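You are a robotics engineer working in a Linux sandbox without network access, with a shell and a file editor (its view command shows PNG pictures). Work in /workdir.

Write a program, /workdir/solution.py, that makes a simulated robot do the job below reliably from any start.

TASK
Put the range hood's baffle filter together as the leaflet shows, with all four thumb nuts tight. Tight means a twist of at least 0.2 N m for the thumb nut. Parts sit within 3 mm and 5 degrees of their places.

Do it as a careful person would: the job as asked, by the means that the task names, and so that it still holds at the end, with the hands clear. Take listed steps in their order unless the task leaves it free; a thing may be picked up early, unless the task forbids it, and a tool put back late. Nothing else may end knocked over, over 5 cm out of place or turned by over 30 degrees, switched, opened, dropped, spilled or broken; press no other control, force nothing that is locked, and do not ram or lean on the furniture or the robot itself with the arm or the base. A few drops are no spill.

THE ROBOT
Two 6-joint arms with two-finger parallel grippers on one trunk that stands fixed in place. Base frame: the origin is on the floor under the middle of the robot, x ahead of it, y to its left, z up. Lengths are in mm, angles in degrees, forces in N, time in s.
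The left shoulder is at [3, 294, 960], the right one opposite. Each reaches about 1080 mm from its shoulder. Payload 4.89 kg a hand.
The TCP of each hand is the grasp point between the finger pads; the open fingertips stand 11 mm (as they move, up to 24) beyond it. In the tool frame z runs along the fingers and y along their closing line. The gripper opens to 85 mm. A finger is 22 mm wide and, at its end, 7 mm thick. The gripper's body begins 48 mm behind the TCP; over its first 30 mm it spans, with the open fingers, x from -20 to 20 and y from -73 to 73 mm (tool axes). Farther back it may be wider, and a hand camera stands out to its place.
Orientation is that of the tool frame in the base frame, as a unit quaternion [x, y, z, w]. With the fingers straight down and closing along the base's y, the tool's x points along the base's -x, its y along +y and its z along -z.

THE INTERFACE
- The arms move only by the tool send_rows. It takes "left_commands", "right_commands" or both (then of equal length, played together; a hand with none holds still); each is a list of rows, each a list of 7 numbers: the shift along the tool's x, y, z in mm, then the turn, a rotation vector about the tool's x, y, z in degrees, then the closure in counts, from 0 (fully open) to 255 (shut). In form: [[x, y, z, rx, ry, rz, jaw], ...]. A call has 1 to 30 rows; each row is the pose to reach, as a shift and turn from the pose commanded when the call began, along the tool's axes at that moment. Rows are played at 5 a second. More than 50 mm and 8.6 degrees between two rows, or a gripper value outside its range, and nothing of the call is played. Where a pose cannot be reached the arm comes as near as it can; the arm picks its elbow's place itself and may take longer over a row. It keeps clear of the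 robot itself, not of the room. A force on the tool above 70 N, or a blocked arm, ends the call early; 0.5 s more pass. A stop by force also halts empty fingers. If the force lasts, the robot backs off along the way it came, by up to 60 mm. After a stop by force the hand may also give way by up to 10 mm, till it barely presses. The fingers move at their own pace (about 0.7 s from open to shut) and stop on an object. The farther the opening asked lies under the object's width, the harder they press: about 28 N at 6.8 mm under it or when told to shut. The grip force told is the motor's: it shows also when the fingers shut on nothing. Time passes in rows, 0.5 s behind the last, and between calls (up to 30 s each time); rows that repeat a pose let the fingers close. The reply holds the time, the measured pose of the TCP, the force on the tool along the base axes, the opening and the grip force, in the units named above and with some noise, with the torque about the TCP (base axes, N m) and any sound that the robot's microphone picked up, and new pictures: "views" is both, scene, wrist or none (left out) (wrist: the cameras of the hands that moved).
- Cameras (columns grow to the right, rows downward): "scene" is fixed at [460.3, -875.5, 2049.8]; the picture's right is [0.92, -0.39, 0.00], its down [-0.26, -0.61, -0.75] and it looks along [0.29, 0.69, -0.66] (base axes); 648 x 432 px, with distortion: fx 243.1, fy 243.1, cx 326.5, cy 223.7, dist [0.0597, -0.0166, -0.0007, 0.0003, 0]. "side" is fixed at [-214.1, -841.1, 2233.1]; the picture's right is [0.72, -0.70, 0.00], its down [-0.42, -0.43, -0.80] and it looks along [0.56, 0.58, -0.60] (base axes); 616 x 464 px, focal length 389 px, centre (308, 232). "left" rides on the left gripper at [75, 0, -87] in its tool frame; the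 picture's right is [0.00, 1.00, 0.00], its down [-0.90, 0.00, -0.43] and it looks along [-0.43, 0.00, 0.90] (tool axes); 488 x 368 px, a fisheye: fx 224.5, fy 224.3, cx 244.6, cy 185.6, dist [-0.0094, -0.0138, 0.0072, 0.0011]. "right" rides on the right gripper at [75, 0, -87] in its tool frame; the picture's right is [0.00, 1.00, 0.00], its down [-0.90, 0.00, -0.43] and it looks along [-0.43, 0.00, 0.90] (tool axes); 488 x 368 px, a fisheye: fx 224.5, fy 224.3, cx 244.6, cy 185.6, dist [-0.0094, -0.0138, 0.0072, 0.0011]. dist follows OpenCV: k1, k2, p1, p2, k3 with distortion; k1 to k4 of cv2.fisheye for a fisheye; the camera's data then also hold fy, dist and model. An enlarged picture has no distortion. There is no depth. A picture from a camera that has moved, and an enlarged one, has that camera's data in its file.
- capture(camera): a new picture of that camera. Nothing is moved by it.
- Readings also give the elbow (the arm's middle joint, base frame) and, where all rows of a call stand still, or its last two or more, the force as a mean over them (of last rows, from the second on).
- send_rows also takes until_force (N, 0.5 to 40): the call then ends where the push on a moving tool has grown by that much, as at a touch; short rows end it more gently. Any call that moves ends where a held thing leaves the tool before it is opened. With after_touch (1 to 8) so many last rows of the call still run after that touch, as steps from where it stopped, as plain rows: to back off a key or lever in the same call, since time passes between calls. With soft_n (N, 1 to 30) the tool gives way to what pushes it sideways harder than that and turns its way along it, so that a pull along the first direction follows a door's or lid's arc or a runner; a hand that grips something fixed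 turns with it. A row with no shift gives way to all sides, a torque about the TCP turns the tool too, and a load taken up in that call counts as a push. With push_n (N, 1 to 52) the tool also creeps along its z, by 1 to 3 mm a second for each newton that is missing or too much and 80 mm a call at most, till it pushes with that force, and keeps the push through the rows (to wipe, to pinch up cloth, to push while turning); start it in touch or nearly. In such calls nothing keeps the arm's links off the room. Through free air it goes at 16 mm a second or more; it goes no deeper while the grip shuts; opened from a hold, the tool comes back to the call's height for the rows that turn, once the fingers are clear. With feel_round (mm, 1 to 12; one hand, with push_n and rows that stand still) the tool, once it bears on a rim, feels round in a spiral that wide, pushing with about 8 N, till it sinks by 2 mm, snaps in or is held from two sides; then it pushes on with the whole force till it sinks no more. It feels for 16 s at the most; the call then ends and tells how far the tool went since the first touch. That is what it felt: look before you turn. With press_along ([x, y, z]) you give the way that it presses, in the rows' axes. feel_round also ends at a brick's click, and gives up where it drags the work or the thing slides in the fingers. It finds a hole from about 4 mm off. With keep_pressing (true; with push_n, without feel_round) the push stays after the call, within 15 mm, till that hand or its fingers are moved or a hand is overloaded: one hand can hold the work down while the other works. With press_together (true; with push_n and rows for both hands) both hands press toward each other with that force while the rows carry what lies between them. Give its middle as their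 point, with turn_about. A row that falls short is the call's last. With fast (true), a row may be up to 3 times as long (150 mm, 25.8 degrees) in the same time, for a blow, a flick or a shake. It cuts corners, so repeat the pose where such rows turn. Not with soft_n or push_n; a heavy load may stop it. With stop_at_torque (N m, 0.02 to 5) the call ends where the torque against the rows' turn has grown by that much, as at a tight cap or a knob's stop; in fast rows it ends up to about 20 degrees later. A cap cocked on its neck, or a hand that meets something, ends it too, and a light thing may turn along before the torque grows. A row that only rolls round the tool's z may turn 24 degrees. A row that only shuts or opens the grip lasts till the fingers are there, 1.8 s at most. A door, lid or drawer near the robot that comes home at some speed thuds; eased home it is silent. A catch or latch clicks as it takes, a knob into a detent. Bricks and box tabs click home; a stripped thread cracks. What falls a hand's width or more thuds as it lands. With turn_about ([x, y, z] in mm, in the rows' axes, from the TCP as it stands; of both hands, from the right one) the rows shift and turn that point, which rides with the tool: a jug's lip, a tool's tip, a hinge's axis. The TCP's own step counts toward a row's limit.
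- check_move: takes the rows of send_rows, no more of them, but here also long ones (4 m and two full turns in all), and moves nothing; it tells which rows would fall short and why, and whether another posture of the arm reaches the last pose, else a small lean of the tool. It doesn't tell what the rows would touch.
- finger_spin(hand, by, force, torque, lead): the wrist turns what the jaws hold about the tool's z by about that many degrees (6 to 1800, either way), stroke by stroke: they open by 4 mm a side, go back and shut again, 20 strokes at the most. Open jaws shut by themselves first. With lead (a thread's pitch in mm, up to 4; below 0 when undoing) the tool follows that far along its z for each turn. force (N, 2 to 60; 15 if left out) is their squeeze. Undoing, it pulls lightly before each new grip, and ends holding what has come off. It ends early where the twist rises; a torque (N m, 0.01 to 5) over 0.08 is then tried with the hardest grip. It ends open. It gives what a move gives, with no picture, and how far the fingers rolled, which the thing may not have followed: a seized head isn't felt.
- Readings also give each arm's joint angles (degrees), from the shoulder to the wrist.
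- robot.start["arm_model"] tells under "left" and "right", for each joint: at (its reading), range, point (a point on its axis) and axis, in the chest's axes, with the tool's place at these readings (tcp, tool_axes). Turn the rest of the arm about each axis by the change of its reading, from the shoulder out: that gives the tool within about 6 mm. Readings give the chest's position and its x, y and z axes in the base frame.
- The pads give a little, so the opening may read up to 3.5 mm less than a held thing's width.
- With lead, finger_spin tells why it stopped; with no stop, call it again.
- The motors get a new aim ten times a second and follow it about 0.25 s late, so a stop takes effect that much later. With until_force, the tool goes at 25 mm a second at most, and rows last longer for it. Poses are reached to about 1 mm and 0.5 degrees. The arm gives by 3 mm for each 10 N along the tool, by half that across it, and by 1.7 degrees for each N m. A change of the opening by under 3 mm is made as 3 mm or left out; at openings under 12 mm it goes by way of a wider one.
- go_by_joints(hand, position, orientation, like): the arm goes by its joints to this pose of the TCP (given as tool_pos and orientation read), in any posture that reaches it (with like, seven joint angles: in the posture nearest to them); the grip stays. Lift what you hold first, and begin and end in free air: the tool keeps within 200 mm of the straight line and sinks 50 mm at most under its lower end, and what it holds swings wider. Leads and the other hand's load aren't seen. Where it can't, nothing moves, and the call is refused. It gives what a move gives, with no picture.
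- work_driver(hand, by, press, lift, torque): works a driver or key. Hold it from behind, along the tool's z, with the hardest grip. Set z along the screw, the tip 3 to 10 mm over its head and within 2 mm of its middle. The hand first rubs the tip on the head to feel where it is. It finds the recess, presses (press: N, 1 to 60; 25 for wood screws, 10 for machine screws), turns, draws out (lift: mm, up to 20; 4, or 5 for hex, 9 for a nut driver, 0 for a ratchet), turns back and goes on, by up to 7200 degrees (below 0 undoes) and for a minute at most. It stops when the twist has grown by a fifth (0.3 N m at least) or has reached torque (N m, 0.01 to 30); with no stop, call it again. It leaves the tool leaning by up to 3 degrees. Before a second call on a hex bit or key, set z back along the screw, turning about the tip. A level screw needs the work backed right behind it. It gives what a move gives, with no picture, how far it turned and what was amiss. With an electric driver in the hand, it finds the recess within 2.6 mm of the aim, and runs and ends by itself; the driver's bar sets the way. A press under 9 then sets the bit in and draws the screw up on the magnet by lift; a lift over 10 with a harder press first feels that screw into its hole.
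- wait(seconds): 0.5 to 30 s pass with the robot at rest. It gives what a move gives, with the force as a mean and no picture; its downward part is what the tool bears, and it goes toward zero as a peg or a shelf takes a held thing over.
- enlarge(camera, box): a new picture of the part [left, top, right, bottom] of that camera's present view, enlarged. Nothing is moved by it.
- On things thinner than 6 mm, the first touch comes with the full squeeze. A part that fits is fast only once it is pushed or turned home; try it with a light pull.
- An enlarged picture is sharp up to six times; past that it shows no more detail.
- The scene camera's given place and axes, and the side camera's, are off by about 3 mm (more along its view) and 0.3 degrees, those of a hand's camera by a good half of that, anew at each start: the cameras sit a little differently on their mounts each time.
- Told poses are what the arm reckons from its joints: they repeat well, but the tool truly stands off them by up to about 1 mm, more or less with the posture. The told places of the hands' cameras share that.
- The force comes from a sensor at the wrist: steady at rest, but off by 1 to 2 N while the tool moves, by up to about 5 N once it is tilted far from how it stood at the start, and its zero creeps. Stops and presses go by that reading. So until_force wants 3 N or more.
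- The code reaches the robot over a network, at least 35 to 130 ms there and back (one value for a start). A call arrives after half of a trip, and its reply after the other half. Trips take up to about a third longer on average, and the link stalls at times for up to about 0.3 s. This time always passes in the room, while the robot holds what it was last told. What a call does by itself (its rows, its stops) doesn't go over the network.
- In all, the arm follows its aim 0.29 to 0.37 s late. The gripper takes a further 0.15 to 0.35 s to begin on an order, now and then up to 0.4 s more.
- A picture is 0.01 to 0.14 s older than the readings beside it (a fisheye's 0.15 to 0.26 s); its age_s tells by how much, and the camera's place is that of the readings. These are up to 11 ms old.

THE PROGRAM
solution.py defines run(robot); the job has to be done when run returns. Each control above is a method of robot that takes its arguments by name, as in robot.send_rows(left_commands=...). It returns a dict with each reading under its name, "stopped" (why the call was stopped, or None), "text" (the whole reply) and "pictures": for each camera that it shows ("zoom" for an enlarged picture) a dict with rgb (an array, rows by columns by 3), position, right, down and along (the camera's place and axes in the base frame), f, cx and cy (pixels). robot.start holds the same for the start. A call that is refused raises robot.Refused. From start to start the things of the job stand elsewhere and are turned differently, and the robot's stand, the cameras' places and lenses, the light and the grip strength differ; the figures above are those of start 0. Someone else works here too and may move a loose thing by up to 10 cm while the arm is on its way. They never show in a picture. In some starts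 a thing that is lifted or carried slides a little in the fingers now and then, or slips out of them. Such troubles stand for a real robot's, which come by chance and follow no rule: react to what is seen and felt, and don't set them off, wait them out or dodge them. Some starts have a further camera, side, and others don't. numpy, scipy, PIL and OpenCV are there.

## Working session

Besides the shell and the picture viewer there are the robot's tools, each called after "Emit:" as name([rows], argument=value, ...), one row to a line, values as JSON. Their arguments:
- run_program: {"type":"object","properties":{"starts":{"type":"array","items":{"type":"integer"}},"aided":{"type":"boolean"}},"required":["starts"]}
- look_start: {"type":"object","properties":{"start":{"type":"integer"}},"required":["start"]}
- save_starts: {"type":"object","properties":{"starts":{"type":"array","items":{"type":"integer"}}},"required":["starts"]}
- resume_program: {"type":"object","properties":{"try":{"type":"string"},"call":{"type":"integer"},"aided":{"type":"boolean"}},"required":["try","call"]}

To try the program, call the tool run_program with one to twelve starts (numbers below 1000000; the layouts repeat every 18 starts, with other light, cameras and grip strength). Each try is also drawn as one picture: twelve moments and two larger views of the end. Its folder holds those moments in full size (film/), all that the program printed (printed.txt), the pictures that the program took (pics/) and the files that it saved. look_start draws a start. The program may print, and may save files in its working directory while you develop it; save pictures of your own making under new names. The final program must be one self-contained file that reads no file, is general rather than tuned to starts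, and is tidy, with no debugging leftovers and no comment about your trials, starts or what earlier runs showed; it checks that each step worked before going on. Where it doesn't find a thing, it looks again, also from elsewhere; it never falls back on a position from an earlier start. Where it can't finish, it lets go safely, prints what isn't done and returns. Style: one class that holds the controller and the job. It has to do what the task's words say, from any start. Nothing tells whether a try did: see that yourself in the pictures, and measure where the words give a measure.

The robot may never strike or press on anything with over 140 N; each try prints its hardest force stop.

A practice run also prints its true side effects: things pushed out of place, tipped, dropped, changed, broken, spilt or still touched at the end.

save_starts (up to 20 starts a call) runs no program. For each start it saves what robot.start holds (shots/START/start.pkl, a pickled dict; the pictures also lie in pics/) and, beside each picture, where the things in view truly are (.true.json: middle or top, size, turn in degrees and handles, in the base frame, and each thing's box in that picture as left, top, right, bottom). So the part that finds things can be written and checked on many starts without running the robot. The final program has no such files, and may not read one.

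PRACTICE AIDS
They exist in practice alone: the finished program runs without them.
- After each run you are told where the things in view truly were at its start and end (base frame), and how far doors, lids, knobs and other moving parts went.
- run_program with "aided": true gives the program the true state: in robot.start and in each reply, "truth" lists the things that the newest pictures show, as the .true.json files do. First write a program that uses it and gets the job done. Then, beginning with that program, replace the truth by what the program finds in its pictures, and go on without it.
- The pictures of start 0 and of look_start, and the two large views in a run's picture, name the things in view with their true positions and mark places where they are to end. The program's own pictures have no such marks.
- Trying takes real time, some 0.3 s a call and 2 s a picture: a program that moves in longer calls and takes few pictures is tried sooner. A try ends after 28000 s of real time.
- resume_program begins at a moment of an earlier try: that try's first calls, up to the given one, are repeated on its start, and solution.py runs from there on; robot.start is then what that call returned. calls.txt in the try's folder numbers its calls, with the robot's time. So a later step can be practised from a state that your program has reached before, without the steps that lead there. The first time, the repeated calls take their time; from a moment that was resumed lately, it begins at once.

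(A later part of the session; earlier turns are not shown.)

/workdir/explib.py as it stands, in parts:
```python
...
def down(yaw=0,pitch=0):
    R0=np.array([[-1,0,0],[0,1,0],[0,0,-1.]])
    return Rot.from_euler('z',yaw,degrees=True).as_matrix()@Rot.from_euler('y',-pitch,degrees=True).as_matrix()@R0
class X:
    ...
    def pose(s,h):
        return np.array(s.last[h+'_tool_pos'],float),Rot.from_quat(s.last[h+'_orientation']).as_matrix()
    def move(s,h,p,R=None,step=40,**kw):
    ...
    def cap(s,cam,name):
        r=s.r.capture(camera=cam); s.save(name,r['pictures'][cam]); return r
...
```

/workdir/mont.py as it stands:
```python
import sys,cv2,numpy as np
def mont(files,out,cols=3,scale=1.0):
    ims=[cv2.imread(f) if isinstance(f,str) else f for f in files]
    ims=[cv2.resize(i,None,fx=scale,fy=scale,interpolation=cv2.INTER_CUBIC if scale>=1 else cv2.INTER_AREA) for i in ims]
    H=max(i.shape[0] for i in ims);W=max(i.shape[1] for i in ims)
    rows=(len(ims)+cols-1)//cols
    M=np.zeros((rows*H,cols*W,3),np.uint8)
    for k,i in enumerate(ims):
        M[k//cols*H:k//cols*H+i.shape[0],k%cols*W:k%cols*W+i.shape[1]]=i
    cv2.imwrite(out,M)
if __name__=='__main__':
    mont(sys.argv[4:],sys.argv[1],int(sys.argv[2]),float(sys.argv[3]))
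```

Emit:
run_program(starts=[0], aided=true)

```text
start 0: the program ran to its end; ended at 18 s after 31 calls; force stops 0; side effects: none; picture: runs/004_start0/film.png
truly, at the start (base frame, mm): filter frame middle [856.0, -181.0, 763.0], turned 95.0 degrees; grease trough middle [698.0, -3.0, 747.0], turned -93.0 degrees; grease trough middle [710.0, 62.0, 747.0], turned -92.0 degrees; grease trough middle [720.0, 152.0, 747.0], turned -116.0 degrees; grease trough middle [883.0, 4.0, 747.0], turned -82.0 degrees; grease trough middle [858.0, 134.0, 747.0], turned 165.0 degrees; baffle cover middle [738.0, -364.0, 747.0], turned -91.0 degrees; baffle cover middle [695.0, -428.0, 747.0], turned -85.0 degrees; baffle cover middle [785.0, -562.0, 747.0], turned -81.0 degrees; baffle cover middle [888.0, -428.0, 747.0], turned -95.0 degrees; clamp bar middle [622.0, -185.0, 744.0], turned -89.0 degrees; clamp bar middle [701.0, -177.0, 744.0], turned -83.0 degrees; thumb nut middle [710.0, -486.0, 748.0], turned 149.0 degrees; thumb nut middle [645.0, -546.0, 748.0], turned -91.0 degrees; thumb nut middle [956.0, -596.0, 748.0], turned 23.0 degrees; thumb nut middle [949.0, -513.0, 748.0], turned -76.0 degrees
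truly, at the end (base frame, mm): filter frame middle [856.0, -181.0, 763.0], turned 95.0 degrees; grease trough middle [698.0, -3.0, 747.0], turned -93.0 degrees; grease trough middle [710.0, 62.0, 747.0], turned -92.0 degrees; grease trough middle [720.0, 152.0, 747.0], turned -116.0 degrees; grease trough middle [883.0, 4.0, 747.0], turned -82.0 degrees; grease trough middle [858.0, 134.0, 747.0], turned 165.0 degrees; baffle cover middle [738.0, -364.0, 747.0], turned -91.0 degrees; baffle cover middle [695.0, -428.0, 747.0], turned -85.0 degrees; baffle cover middle [785.0, -562.0, 747.0], turned -81.0 degrees; baffle cover middle [888.0, -428.0, 747.0], turned -95.0 degrees; clamp bar middle [622.0, -185.0, 744.0], turned -89.0 degrees; clamp bar middle [701.0, -177.0, 744.0], turned -83.0 degrees; thumb nut middle [710.0, -486.0, 748.0], turned 149.0 degrees; thumb nut middle [645.0, -546.0, 748.0], turned -91.0 degrees; thumb nut middle [956.0, -596.0, 748.0], turned 23.0 degrees; thumb nut middle [949.0, -513.0, 748.0], turned -76.0 degrees
move left [ 560  200 1050] -> [560.2, 200.0, 1049.7] None [-0.8, -0.3, 0.4] [9.5, 6.4, 0.0, 96.9, 103.5, 89.9, 9.4] 1.6
move right [ 800 -180 1020] -> [799.1, -179.2, 1019.5] None [0.5, -0.9, -2.6] [11.2, 32.8, 0.0, 100.7, 194.6, 99.9, 5.4] 4.5
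taken
move right [ 842.2 -252.5  830. ] -> [843.5, -252.3, 830.3] None [0.2, 0.3, -0.3] [2.4, 50.7, 0.0, 63.1, 114.3, 89.9, -2.7] 7.3
move right [ 911.9 -246.4  830. ] -> [912.5, -246.7, 829.4] None [-0.1, 0.1, 0.3] [2.7, 62.6, 0.0, 39.7, 102.1, 90.1, -2.4] 8.8
move right [898. -87. 830.] -> [898.0, -87.3, 830.4] None [0.0, 0.1, -0.4] [13.2, 70.8, 0.0, 23.1, 93.8, 90.2, 8.1] 10.8
move right [ 772.4 -258.6  830. ] -> [772.6, -257.5, 828.1] None [0.1, -0.5, -0.4] [1.6, 38.3, 0.0, 102.9, 171.2, 88.0, -2.8] 13.9
move right [ 800.  -286.3  830. ] -> [799.8, -286.9, 831.2] None [-0.9, 0.6, 0.0] [-6.4, 44.5, 0.0, 75.8, 116.4, 70.4, -102.0] 18.2
```

View /workdir/v/a.png

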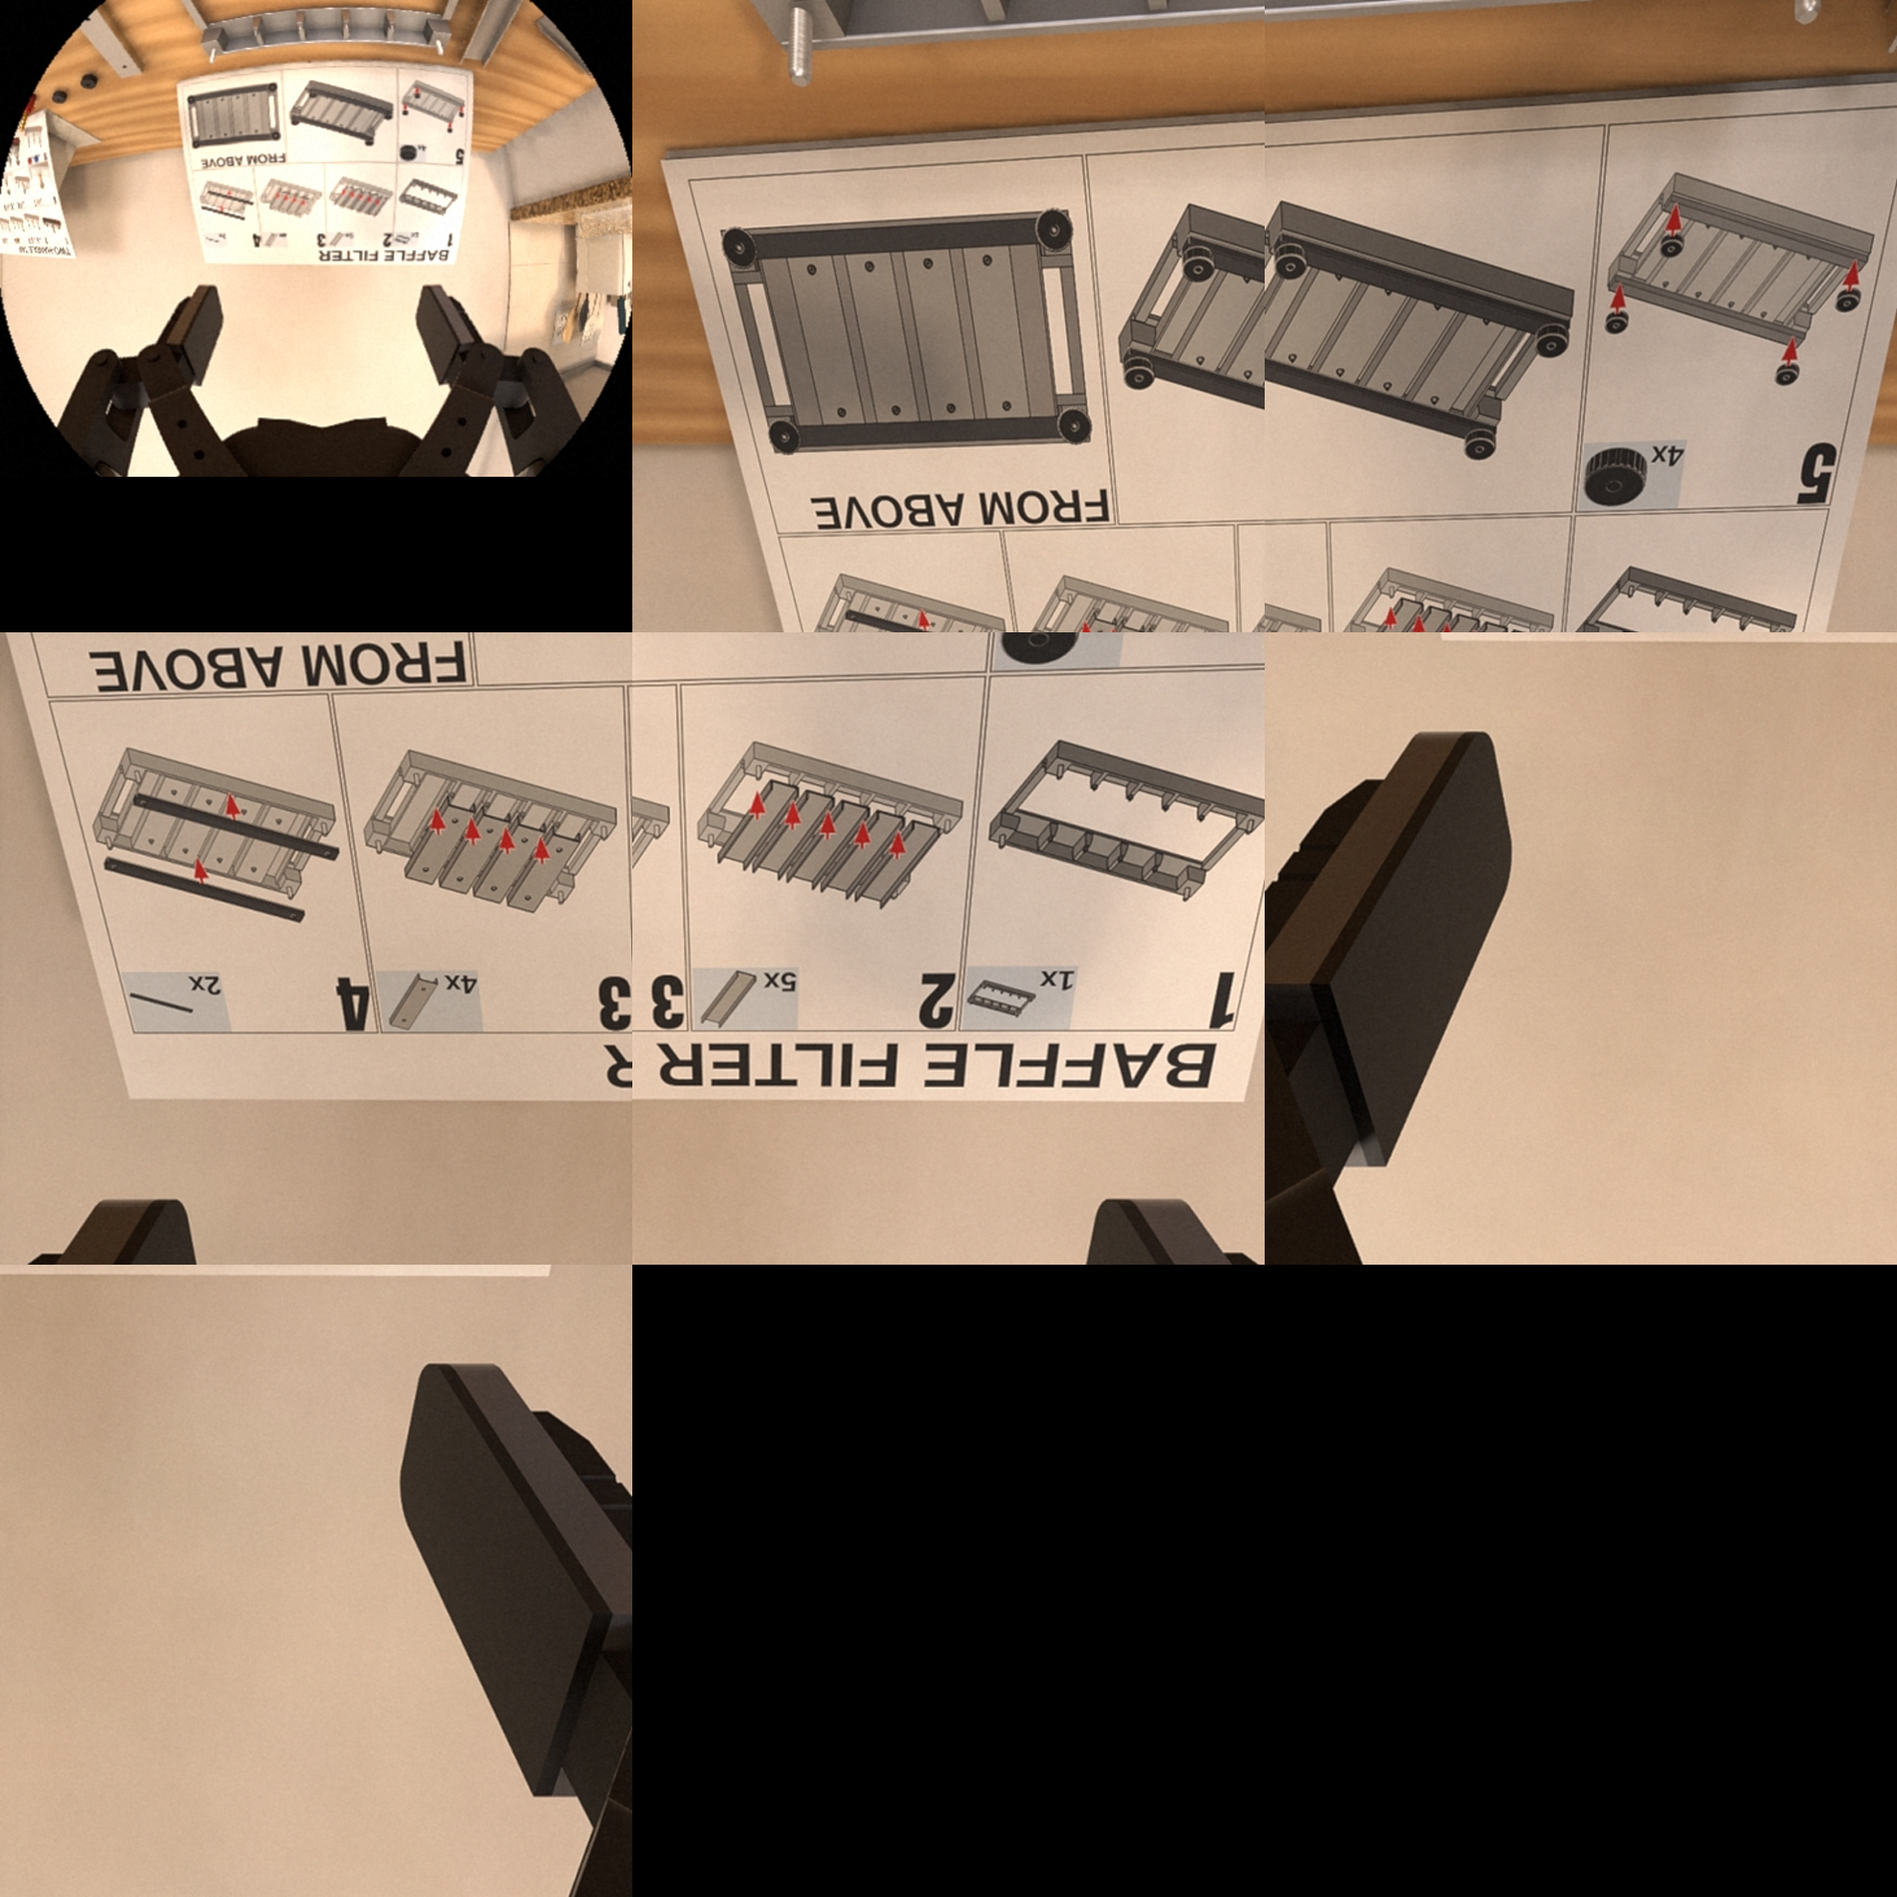

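```bash
cd /workdir/runs/004_start0; python3 ../../mont.py ../../v/a.png 4 1.0 f1a.png f1b.png f2a.png f2b.png f2c.png f3a.png f3b.png f3c.png f4a.png f4b.png f5a.png f5b.png
```

```text
(no output)
```

View /workdir/v/a.png

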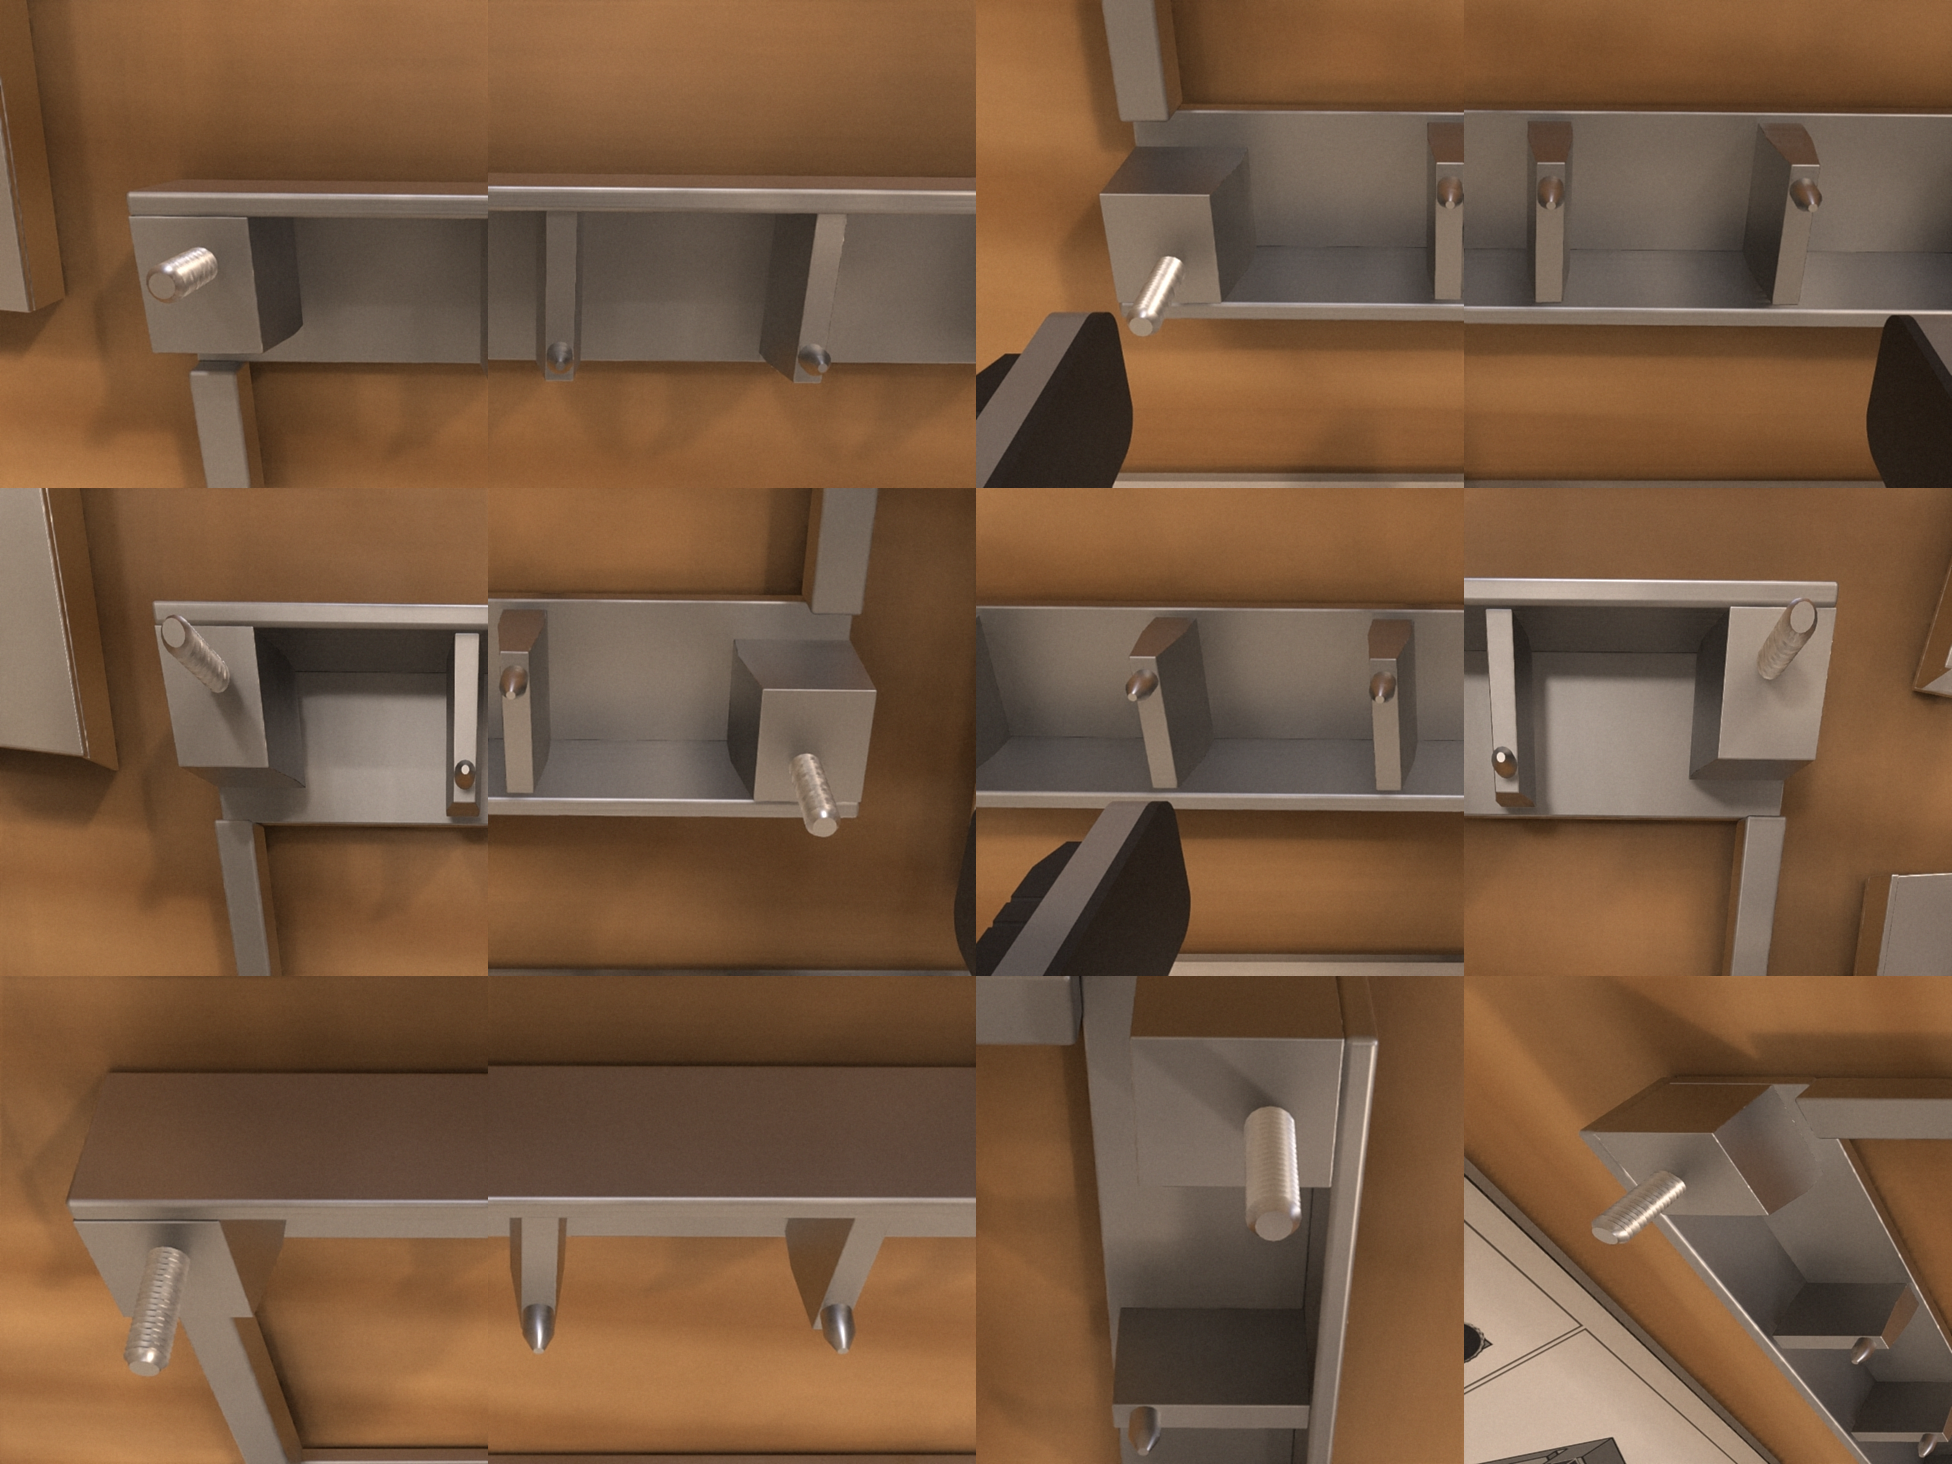

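```bash
cd /workdir; cat > geo1.py <<'E'
import pickle,numpy as np
from scipy.optimize import least_squares
from scipy.spatial.transform import Rotation as Rot
names='f1a f1b f2a f2b f2c f3a f3b f3c f4a f4b f5a f5b'.split()
P={n:pickle.load(open(f'runs/004_start0/{n}.pkl','rb')) for n in names}
def tile(x,y): return names[int(y//488)*4+int(x//488)],(x%488,y%488)
# feature: list of (su,sv,x,y)
F={
'stud':[(-1,-1,161,284),(-1,-1,174,632),(-1,-1,143,1367),(-1,-1,1273,1226),(1,-1,1140,326),(1,-1,1606,1236),(1,1,823,826),(-1,1,1804,616)],
'blk_in_in':[(-1,-1,261,352),(-1,-1,267,767),(-1,-1,251,1317),(-1,-1,1137,1185),(1,-1,1210,195),(1,-1,1743,1214),(1,1,764,689),(-1,1,1719,758)],
'blk_in_out':[(-1,-1,153,351),(-1,-1,180,766),(-1,-1,1132,1037),(1,-1,1101,194),(1,-1,1714,1133),(1,1,876,690),(-1,1,1815,760)],
'blk_out_in':[(-1,-1,247,217),(-1,-1,253,627),(-1,-1,217,1221),(-1,-1,1332,1187),(1,-1,1221,301),(1,1,756,801),(-1,1,1729,607)],
'blk_out_out':[(-1,-1,131,216),(-1,-1,156,625),(-1,-1,74,1220),(-1,-1,1343,1038),(-1,1,1835,608)],
'blk_foot':[(-1,-1,305,786),(1,-1,1248,148),(1,1,735,640),(-1,1,1690,778)],
'wall_out':[(-1,-1,128,192),(-1,-1,153,601),(-1,-1,68,1200),(-1,-1,1378,1042),(-1,1,1837,582),(1,1,858,817)],
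'pin1':[(-1,-1,559,361),(-1,-1,464,769),(-1,-1,538,1351),(-1,-1,1143,1451),(1,-1,1450,206),(1,-1,1550,206),(1,-1,1857,1361),(1,1,513,696),(1,1,1381,700),(-1,1,1501,761)],
'pin2':[(-1,-1,824,365),(-1,-1,843,1351),(1,-1,1814,208),(1,1,1133,697)],
'd1_in_o':[(-1,-1,545,380),(-1,-1,453,802),(1,-1,1538,163),(1,-1,1436,163),(1,1,527,658),(1,1,1395,659),(-1,1,1520,792)],
'd1_in_i':[(-1,-1,573,381),(-1,-1,475,802),(1,-1,1564,163),(1,1,501,658),(1,1,1370,659),(-1,1,1496,792)],
'd1_out_o':[(1,-1,1536,301),(1,1,533,792),(1,1,1400,790),(-1,-1,455,633),(-1,1,1511,610)],
'd1_foot_o':[(1,-1,1528,123),(1,1,546,611),(1,1,1413,620)],
'd1_foot_i':[(1,-1,1573,123),(1,1,500,610),(1,1,1368,620)],
'cross_top_in':[(-1,-1,236,372),(-1,-1,253,822),(1,-1,1167,120),(1,1,815,613),(-1,1,1747,818)],
'cross_top_out':[(-1,-1,191,371),(-1,-1,216,821),(1,-1,1121,120),(1,1,862,613),(-1,1,1785,818)],
}
keys=list(F)
def res(x,show=False):
    C=np.array([x[0],x[1],0]);a=x[2];U=np.array([np.cos(a),np.sin(a),0]);V=np.array([-np.sin(a),np.cos(a),0])
    dt=x[3:6];dr=Rot.from_rotvec(x[6:9]).as_matrix();out=[]
    for i,k in enumerate(keys):
        u,v,z=x[9+3*i:12+3*i];rr=[]
        for su,sv,px,py in F[k]:
            n,(px,py)=tile(px,py);p=P[n];R=np.stack([p['right'],p['down'],p['along']],1)
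            c=(R@dr).T@(C+su*u*U+sv*v*V+[0,0,z]-p['position']-R@dt)
            rr+=[p['cx']+p['f']*c[0]/c[2]-px-.0,p['cy']+p['f']*c[1]/c[2]-py]
        if show: print(k,np.round([u,v,z-740],2),np.round(rr,1))
        out+=rr
    return np.r_[out,dt/1.5,x[6:9]/.003,(x[11]-786)*20]
x0=np.r_[856,-181,np.radians(5),np.zeros(6),np.tile([60,100,765],len(keys))]
r=least_squares(res,x0,loss='soft_l1');res(r.x,True);print(r.x[:9],np.degrees(r.x[2]),np.degrees(r.x[6:9]))
E
python3 geo1.py
```

```text
stud [ 68.51 123.18  46.03] [ 2.3  0.8 -0.3  1.8 -1.3 -1.2  1.1 -2.4  0.3  0.3  0.3  0.5 -0.1  0.8
 -0.5  0.4]
blk_in_in [ 52.41 114.4   27.09] [ 1.8  1.7 -0.1  0.3 -1.  -0.4  1.1 -0.2 -3.  -0.2 25.3  2.  -1.5  1.1
  1.4  0.1]
blk_in_out [ 52.61 134.53  26.53] [ 2.3  0.3  0.1  0.2 -0.7 -1.3 -1.2 -0.3 -0.6  0.9 -2.6  0.4  0.2 -1.8]
blk_out_in [ 76.43 114.14  27.02] [ 1.   0.4 -1.   0.4 -0.  -0.7 -1.6 -0.2  0.   2.3 -4.   0.6  2.3 -0.2]
blk_out_out [ 76.47 134.35  26.83] [ 0.4  0.3  0.1  1.9 -1.4 -0.9  0.   1.3  0.7 -0.3]
blk_foot [ 52.89 111.42   4.23] [-0.1  0.5 -0.6 -0.5 -2.8  0.2  0.5 -0.7]
wall_out [ 80.38 134.02  26.7 ] [ 1.3  0.1  0.6  1.  -2.4  0.3 -0.6 -0.5  0.5 -1.2 -4.8  1.6]
pin1 [51.34 69.41 32.22] [ 1.2  3.6 -0.5 -0.1 -0.5 -1.   0.9  0.9 -0.3 -1.9  0.3 -2.  -1.7  2.
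 -4.   0.3  1.2 -1.   2.4 -3.9]
pin2 [51.47 23.08 32.5 ] [-0.   0.8  1.3 -0.1 -0.2 -0.8  1.4  1.6]
d1_in_o [46.39 71.81 25.56] [ 1.4  0.2 -0.5 -0.7 -1.  -0.5  0.6  0.5 -1.7 -3.5  2.4  1.1  0.3  0. ]
d1_in_i [46.33 66.81 25.86] [ 0.4  0.2 -1.4 -0.4  0.8  0.1 -3.9 -3.3  1.1  1.3  1.1 -0. ]
d1_out_o [76.62 71.55 24.56] [ 1.4 -0.3 -2.7  1.7  2.  -0.3 -0.2  0.4  1.1 -0.2]
d1_foot_o [46.62 73.68  5.06] [ 0.1 -2.4 -1.4  0.8  2.3  0.3]
d1_foot_i [45.94 64.71  6.73] [ 0.1 -2.1 -1.6  1.5  4.2  0.1]
cross_top_in [ 43.92 125.13  10.94] [-0.2  0.6 -2.6 -0.4  0.7 -0.7 -4.9 -0.5  1.4 -1.4]
cross_top_out [ 44.05 134.48  10.66] [ 0.2  0.4 -0.7 -0.  -0.  -1.  -3.6 -0.1  1.7 -1.6]
[ 8.55153967e+02 -1.80472148e+02  8.31946927e-02 -9.49281650e-01
 -7.55896526e-01  2.48017405e+00  1.65398533e-03  1.14847502e-03
  1.19283013e-04] 4.766704768260097 [0.09476638 0.06580277 0.00683441]
```

```bash
cd /workdir; cat explib.py > solution.py; cat >> solution.py <<'E'
def err(x,h,p,R):
    p0,R0=x.pose(h); return np.round(p0-p,2),np.round(Rot.from_matrix(R0@R.T).as_rotvec(degrees=True),2)
def run(robot):
    x=X(robot); h='right'
    x.move('left',[560,200,1050])
    for p,R in [(np.array([620,-350,800.]),down(0,0)),(np.array([880,-250,830.]),down(10,0))]:
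        r=x.move(h,p,R); print(err(x,h,p,R)); 
        if p[0]<700: print(r['text'])
        for i in range(2):
            x.last=robot.wait(seconds=0.5); print('wait',err(x,h,p,R))
        for i in range(4):
            x.move(h,p,R); print(err(x,h,p,R))
        x.last=robot.wait(seconds=0.5); print('wait',err(x,h,p,R))
        for i in range(3):
            p=p+[0,0,-5]; x.move(h,p,R); print(err(x,h,p,R))
    x.move(h,[620,-380,830],down(90))
    for j in [0,40,80,110,130,150,180,200,220,255]:
        x.jaw[h]=j
        x.move(h,[620,-380,772],down(90))
        x.last=robot.send_rows(right_commands=[[0,0,0,0,0,0,j]]*3)
        w=x.last['right_gripper_width']
        r=x.move(h,[620,-380,745],down(90),step=1.5,until_force=4)
        print('JAW',j,w,r['right_gripper_width'],r['right_tool_pos'],r['right_contact_force'])
        if j==0: print(r['text'])
        x.last=robot.wait(seconds=0.5); print(x.last['right_tool_pos'],x.last['right_contact_force'])
        if j in (150,200): x.cap('right',f'j{j}')
        x.move(h,[620,-380,772],down(90))
    print(robot.check_move(right_commands=[[0,0,-10,0,0,0,0],[0,-600,-10,0,0,0,0]]))
    print(x.last)
E
```

```text
(no output)
```

Emit:
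run_program(starts=[0], aided=true)

```text
start 0: the program ran to its end; ended at 100 s after 77 calls; force stops 0; side effects: none; picture: runs/005_start0/film.png
truly, at the start (base frame, mm): filter frame middle [856.0, -181.0, 763.0], turned 95.0 degrees; grease trough middle [698.0, -3.0, 747.0], turned -93.0 degrees; grease trough middle [710.0, 62.0, 747.0], turned -92.0 degrees; grease trough middle [720.0, 152.0, 747.0], turned -116.0 degrees; grease trough middle [883.0, 4.0, 747.0], turned -82.0 degrees; grease trough middle [858.0, 134.0, 747.0], turned 165.0 degrees; baffle cover middle [738.0, -364.0, 747.0], turned -91.0 degrees; baffle cover middle [695.0, -428.0, 747.0], turned -85.0 degrees; baffle cover middle [785.0, -562.0, 747.0], turned -81.0 degrees; baffle cover middle [888.0, -428.0, 747.0], turned -95.0 degrees; clamp bar middle [622.0, -185.0, 744.0], turned -89.0 degrees; clamp bar middle [701.0, -177.0, 744.0], turned -83.0 degrees; thumb nut middle [710.0, -486.0, 748.0], turned 149.0 degrees; thumb nut middle [645.0, -546.0, 748.0], turned -91.0 degrees; thumb nut middle [956.0, -596.0, 748.0], turned 23.0 degrees; thumb nut middle [949.0, -513.0, 748.0], turned -76.0 degrees
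truly, at the end (base frame, mm): filter frame middle [856.0, -181.0, 763.0], turned 95.0 degrees; grease trough middle [698.0, -3.0, 747.0], turned -93.0 degrees; grease trough middle [710.0, 62.0, 747.0], turned -92.0 degrees; grease trough middle [720.0, 152.0, 747.0], turned -116.0 degrees; grease trough middle [883.0, 4.0, 747.0], turned -82.0 degrees; grease trough middle [858.0, 134.0, 747.0], turned 165.0 degrees; baffle cover middle [739.0, -364.0, 747.0], turned -91.0 degrees; baffle cover middle [695.0, -428.0, 747.0], turned -85.0 degrees; baffle cover middle [785.0, -562.0, 747.0], turned -81.0 degrees; baffle cover middle [888.0, -428.0, 747.0], turned -95.0 degrees; clamp bar middle [622.0, -185.0, 744.0], turned -89.0 degrees; clamp bar middle [701.0, -177.0, 744.0], turned -83.0 degrees; thumb nut middle [710.0, -486.0, 748.0], turned 149.0 degrees; thumb nut middle [645.0, -546.0, 748.0], turned -91.0 degrees; thumb nut middle [956.0, -596.0, 748.0], turned 23.0 degrees; thumb nut middle [949.0, -513.0, 748.0], turned -76.0 degrees
[270.1, -449.1, 1328.0], "right joints allow a turn about the tool's z of": [270.0, -70.0], 'chest position': [-0.1, 0.1, 960.0], 'chest axes': [[1.0, 0.0, 0.0], [0.0, 1.0, 0.0], [0.0, 0.0, 1.0]], 'truth': [{'name': 'filter frame', 'centre': [856.0, -181.0, 763.0], 'size': [268.0, 160.0, 46.0], 'yaw': 95.0, 'tilt': 0, 'foot_top_z': [740.0, 786.0]}, {'name': 'grease trough', 'centre': [698.0, -3.0, 747.0], 'size': [36.0, 150.0, 15.0], 'yaw': -93.0, 'tilt': 0, 'foot_top_z': [740.0, 755.0]}, {'name': 'grease trough', 'centre': [710.0, 62.0, 747.0], 'size': [36.0, 150.0, 15.0], 'yaw': -92.0, 'tilt': 0, 'foot_top_z': [740.0, 755.0]}, {'name': 'grease trough', 'centre': [720.0, 152.0, 747.0], 'size': [36.0, 150.0, 15.0], 'yaw': -116.0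, 'tilt': 0, 'foot_top_z': [740.0, 755.0]}, {'name': 'grease trough', 'centre': [883.0, 4.0, 747.0], 'size': [36.0, 150.0, 15.0], 'yaw': -82.0, 'tilt': 0, 'foot_top_z': [740.0, 755.0]}, {'name': 'grease trough', 'centre': [858.0, 134.0, 747.0], 'size': [36.0, 150.0, 15.0], 'yaw': 165.0, 'tilt': 0, 'foot_top_z': [740.0, 755.0]}, {'name': 'baffle cover', 'centre': [739.0, -364.0, 747.0], 'size': [36.0, 150.0, 15.0], 'yaw': -91.0, 'tilt': 0, 'foot_top_z': [740.0, 755.0]}, {'name': 'baffle cover', 'centre': [695.0, -428.0, 747.0], 'size': [36.0, 150.0, 15.0], 'yaw': -85.0, 'tilt': 0, 'foot_top_z': [740.0, 755.0]}, {'name': 'baffle cover', 'centre': [785.0, -562.0, 747.0], 'size': [36.0, 150.0, 15.0], 'yaw': -81.0, 'tilt': 0, 'foot_top_z': [740.0, 755.0]}, {'name': 'baffle cover', 'centre': [888.0, -428.0, 747.0], 'size': [36.0, 150.0, 15.0], 'yaw': -95.0, 'tilt': 0, 'foot_top_z': [740.0, 755.0]}, {'name': 'clamp bar', 'centre': [622.0, -185.0, 744.0], 'size': [268.0, 16.0, 9.0], 'yaw': -89.0, 'tilt': 0, 'foot_top_z': [740.0, 749.0]}, {'name': 'clamp bar', 'centre': [701.0, -177.0, 744.0], 'size': [268.0, 16.0, 9.0], 'yaw': -83.0, 'tilt': 0, 'foot_top_z': [740.0, 749.0]}, {'name': 'thumb nut', 'centre': [710.0, -486.0, 748.0], 'size': [27.0, 27.0, 15.0], 'yaw': 149.0, 'tilt': 0, 'foot_top_z': [740.0, 755.0]}, {'name': 'thumb nut', 'centre': [645.0, -546.0, 748.0], 'size': [27.0, 27.0, 15.0], 'yaw': -91.0, 'tilt': 0, 'foot_top_z': [740.0, 755.0]}, {'name': 'thumb nut', 'centre': [956.0, -596.0, 748.0], 'size': [27.0, 27.0, 15.0], 'yaw': 23.0, 'tilt': 0, 'foot_top_z': [740.0, 755.0]}, {'name': 'thumb nut', 'centre': [949.0, -513.0, 748.0], 'size': [27.0, 27.0, 15.0], 'yaw': -76.0, 'tilt': 0, 'foot_top_z': [740.0, 755.0]}], 'pictures': {}}
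```

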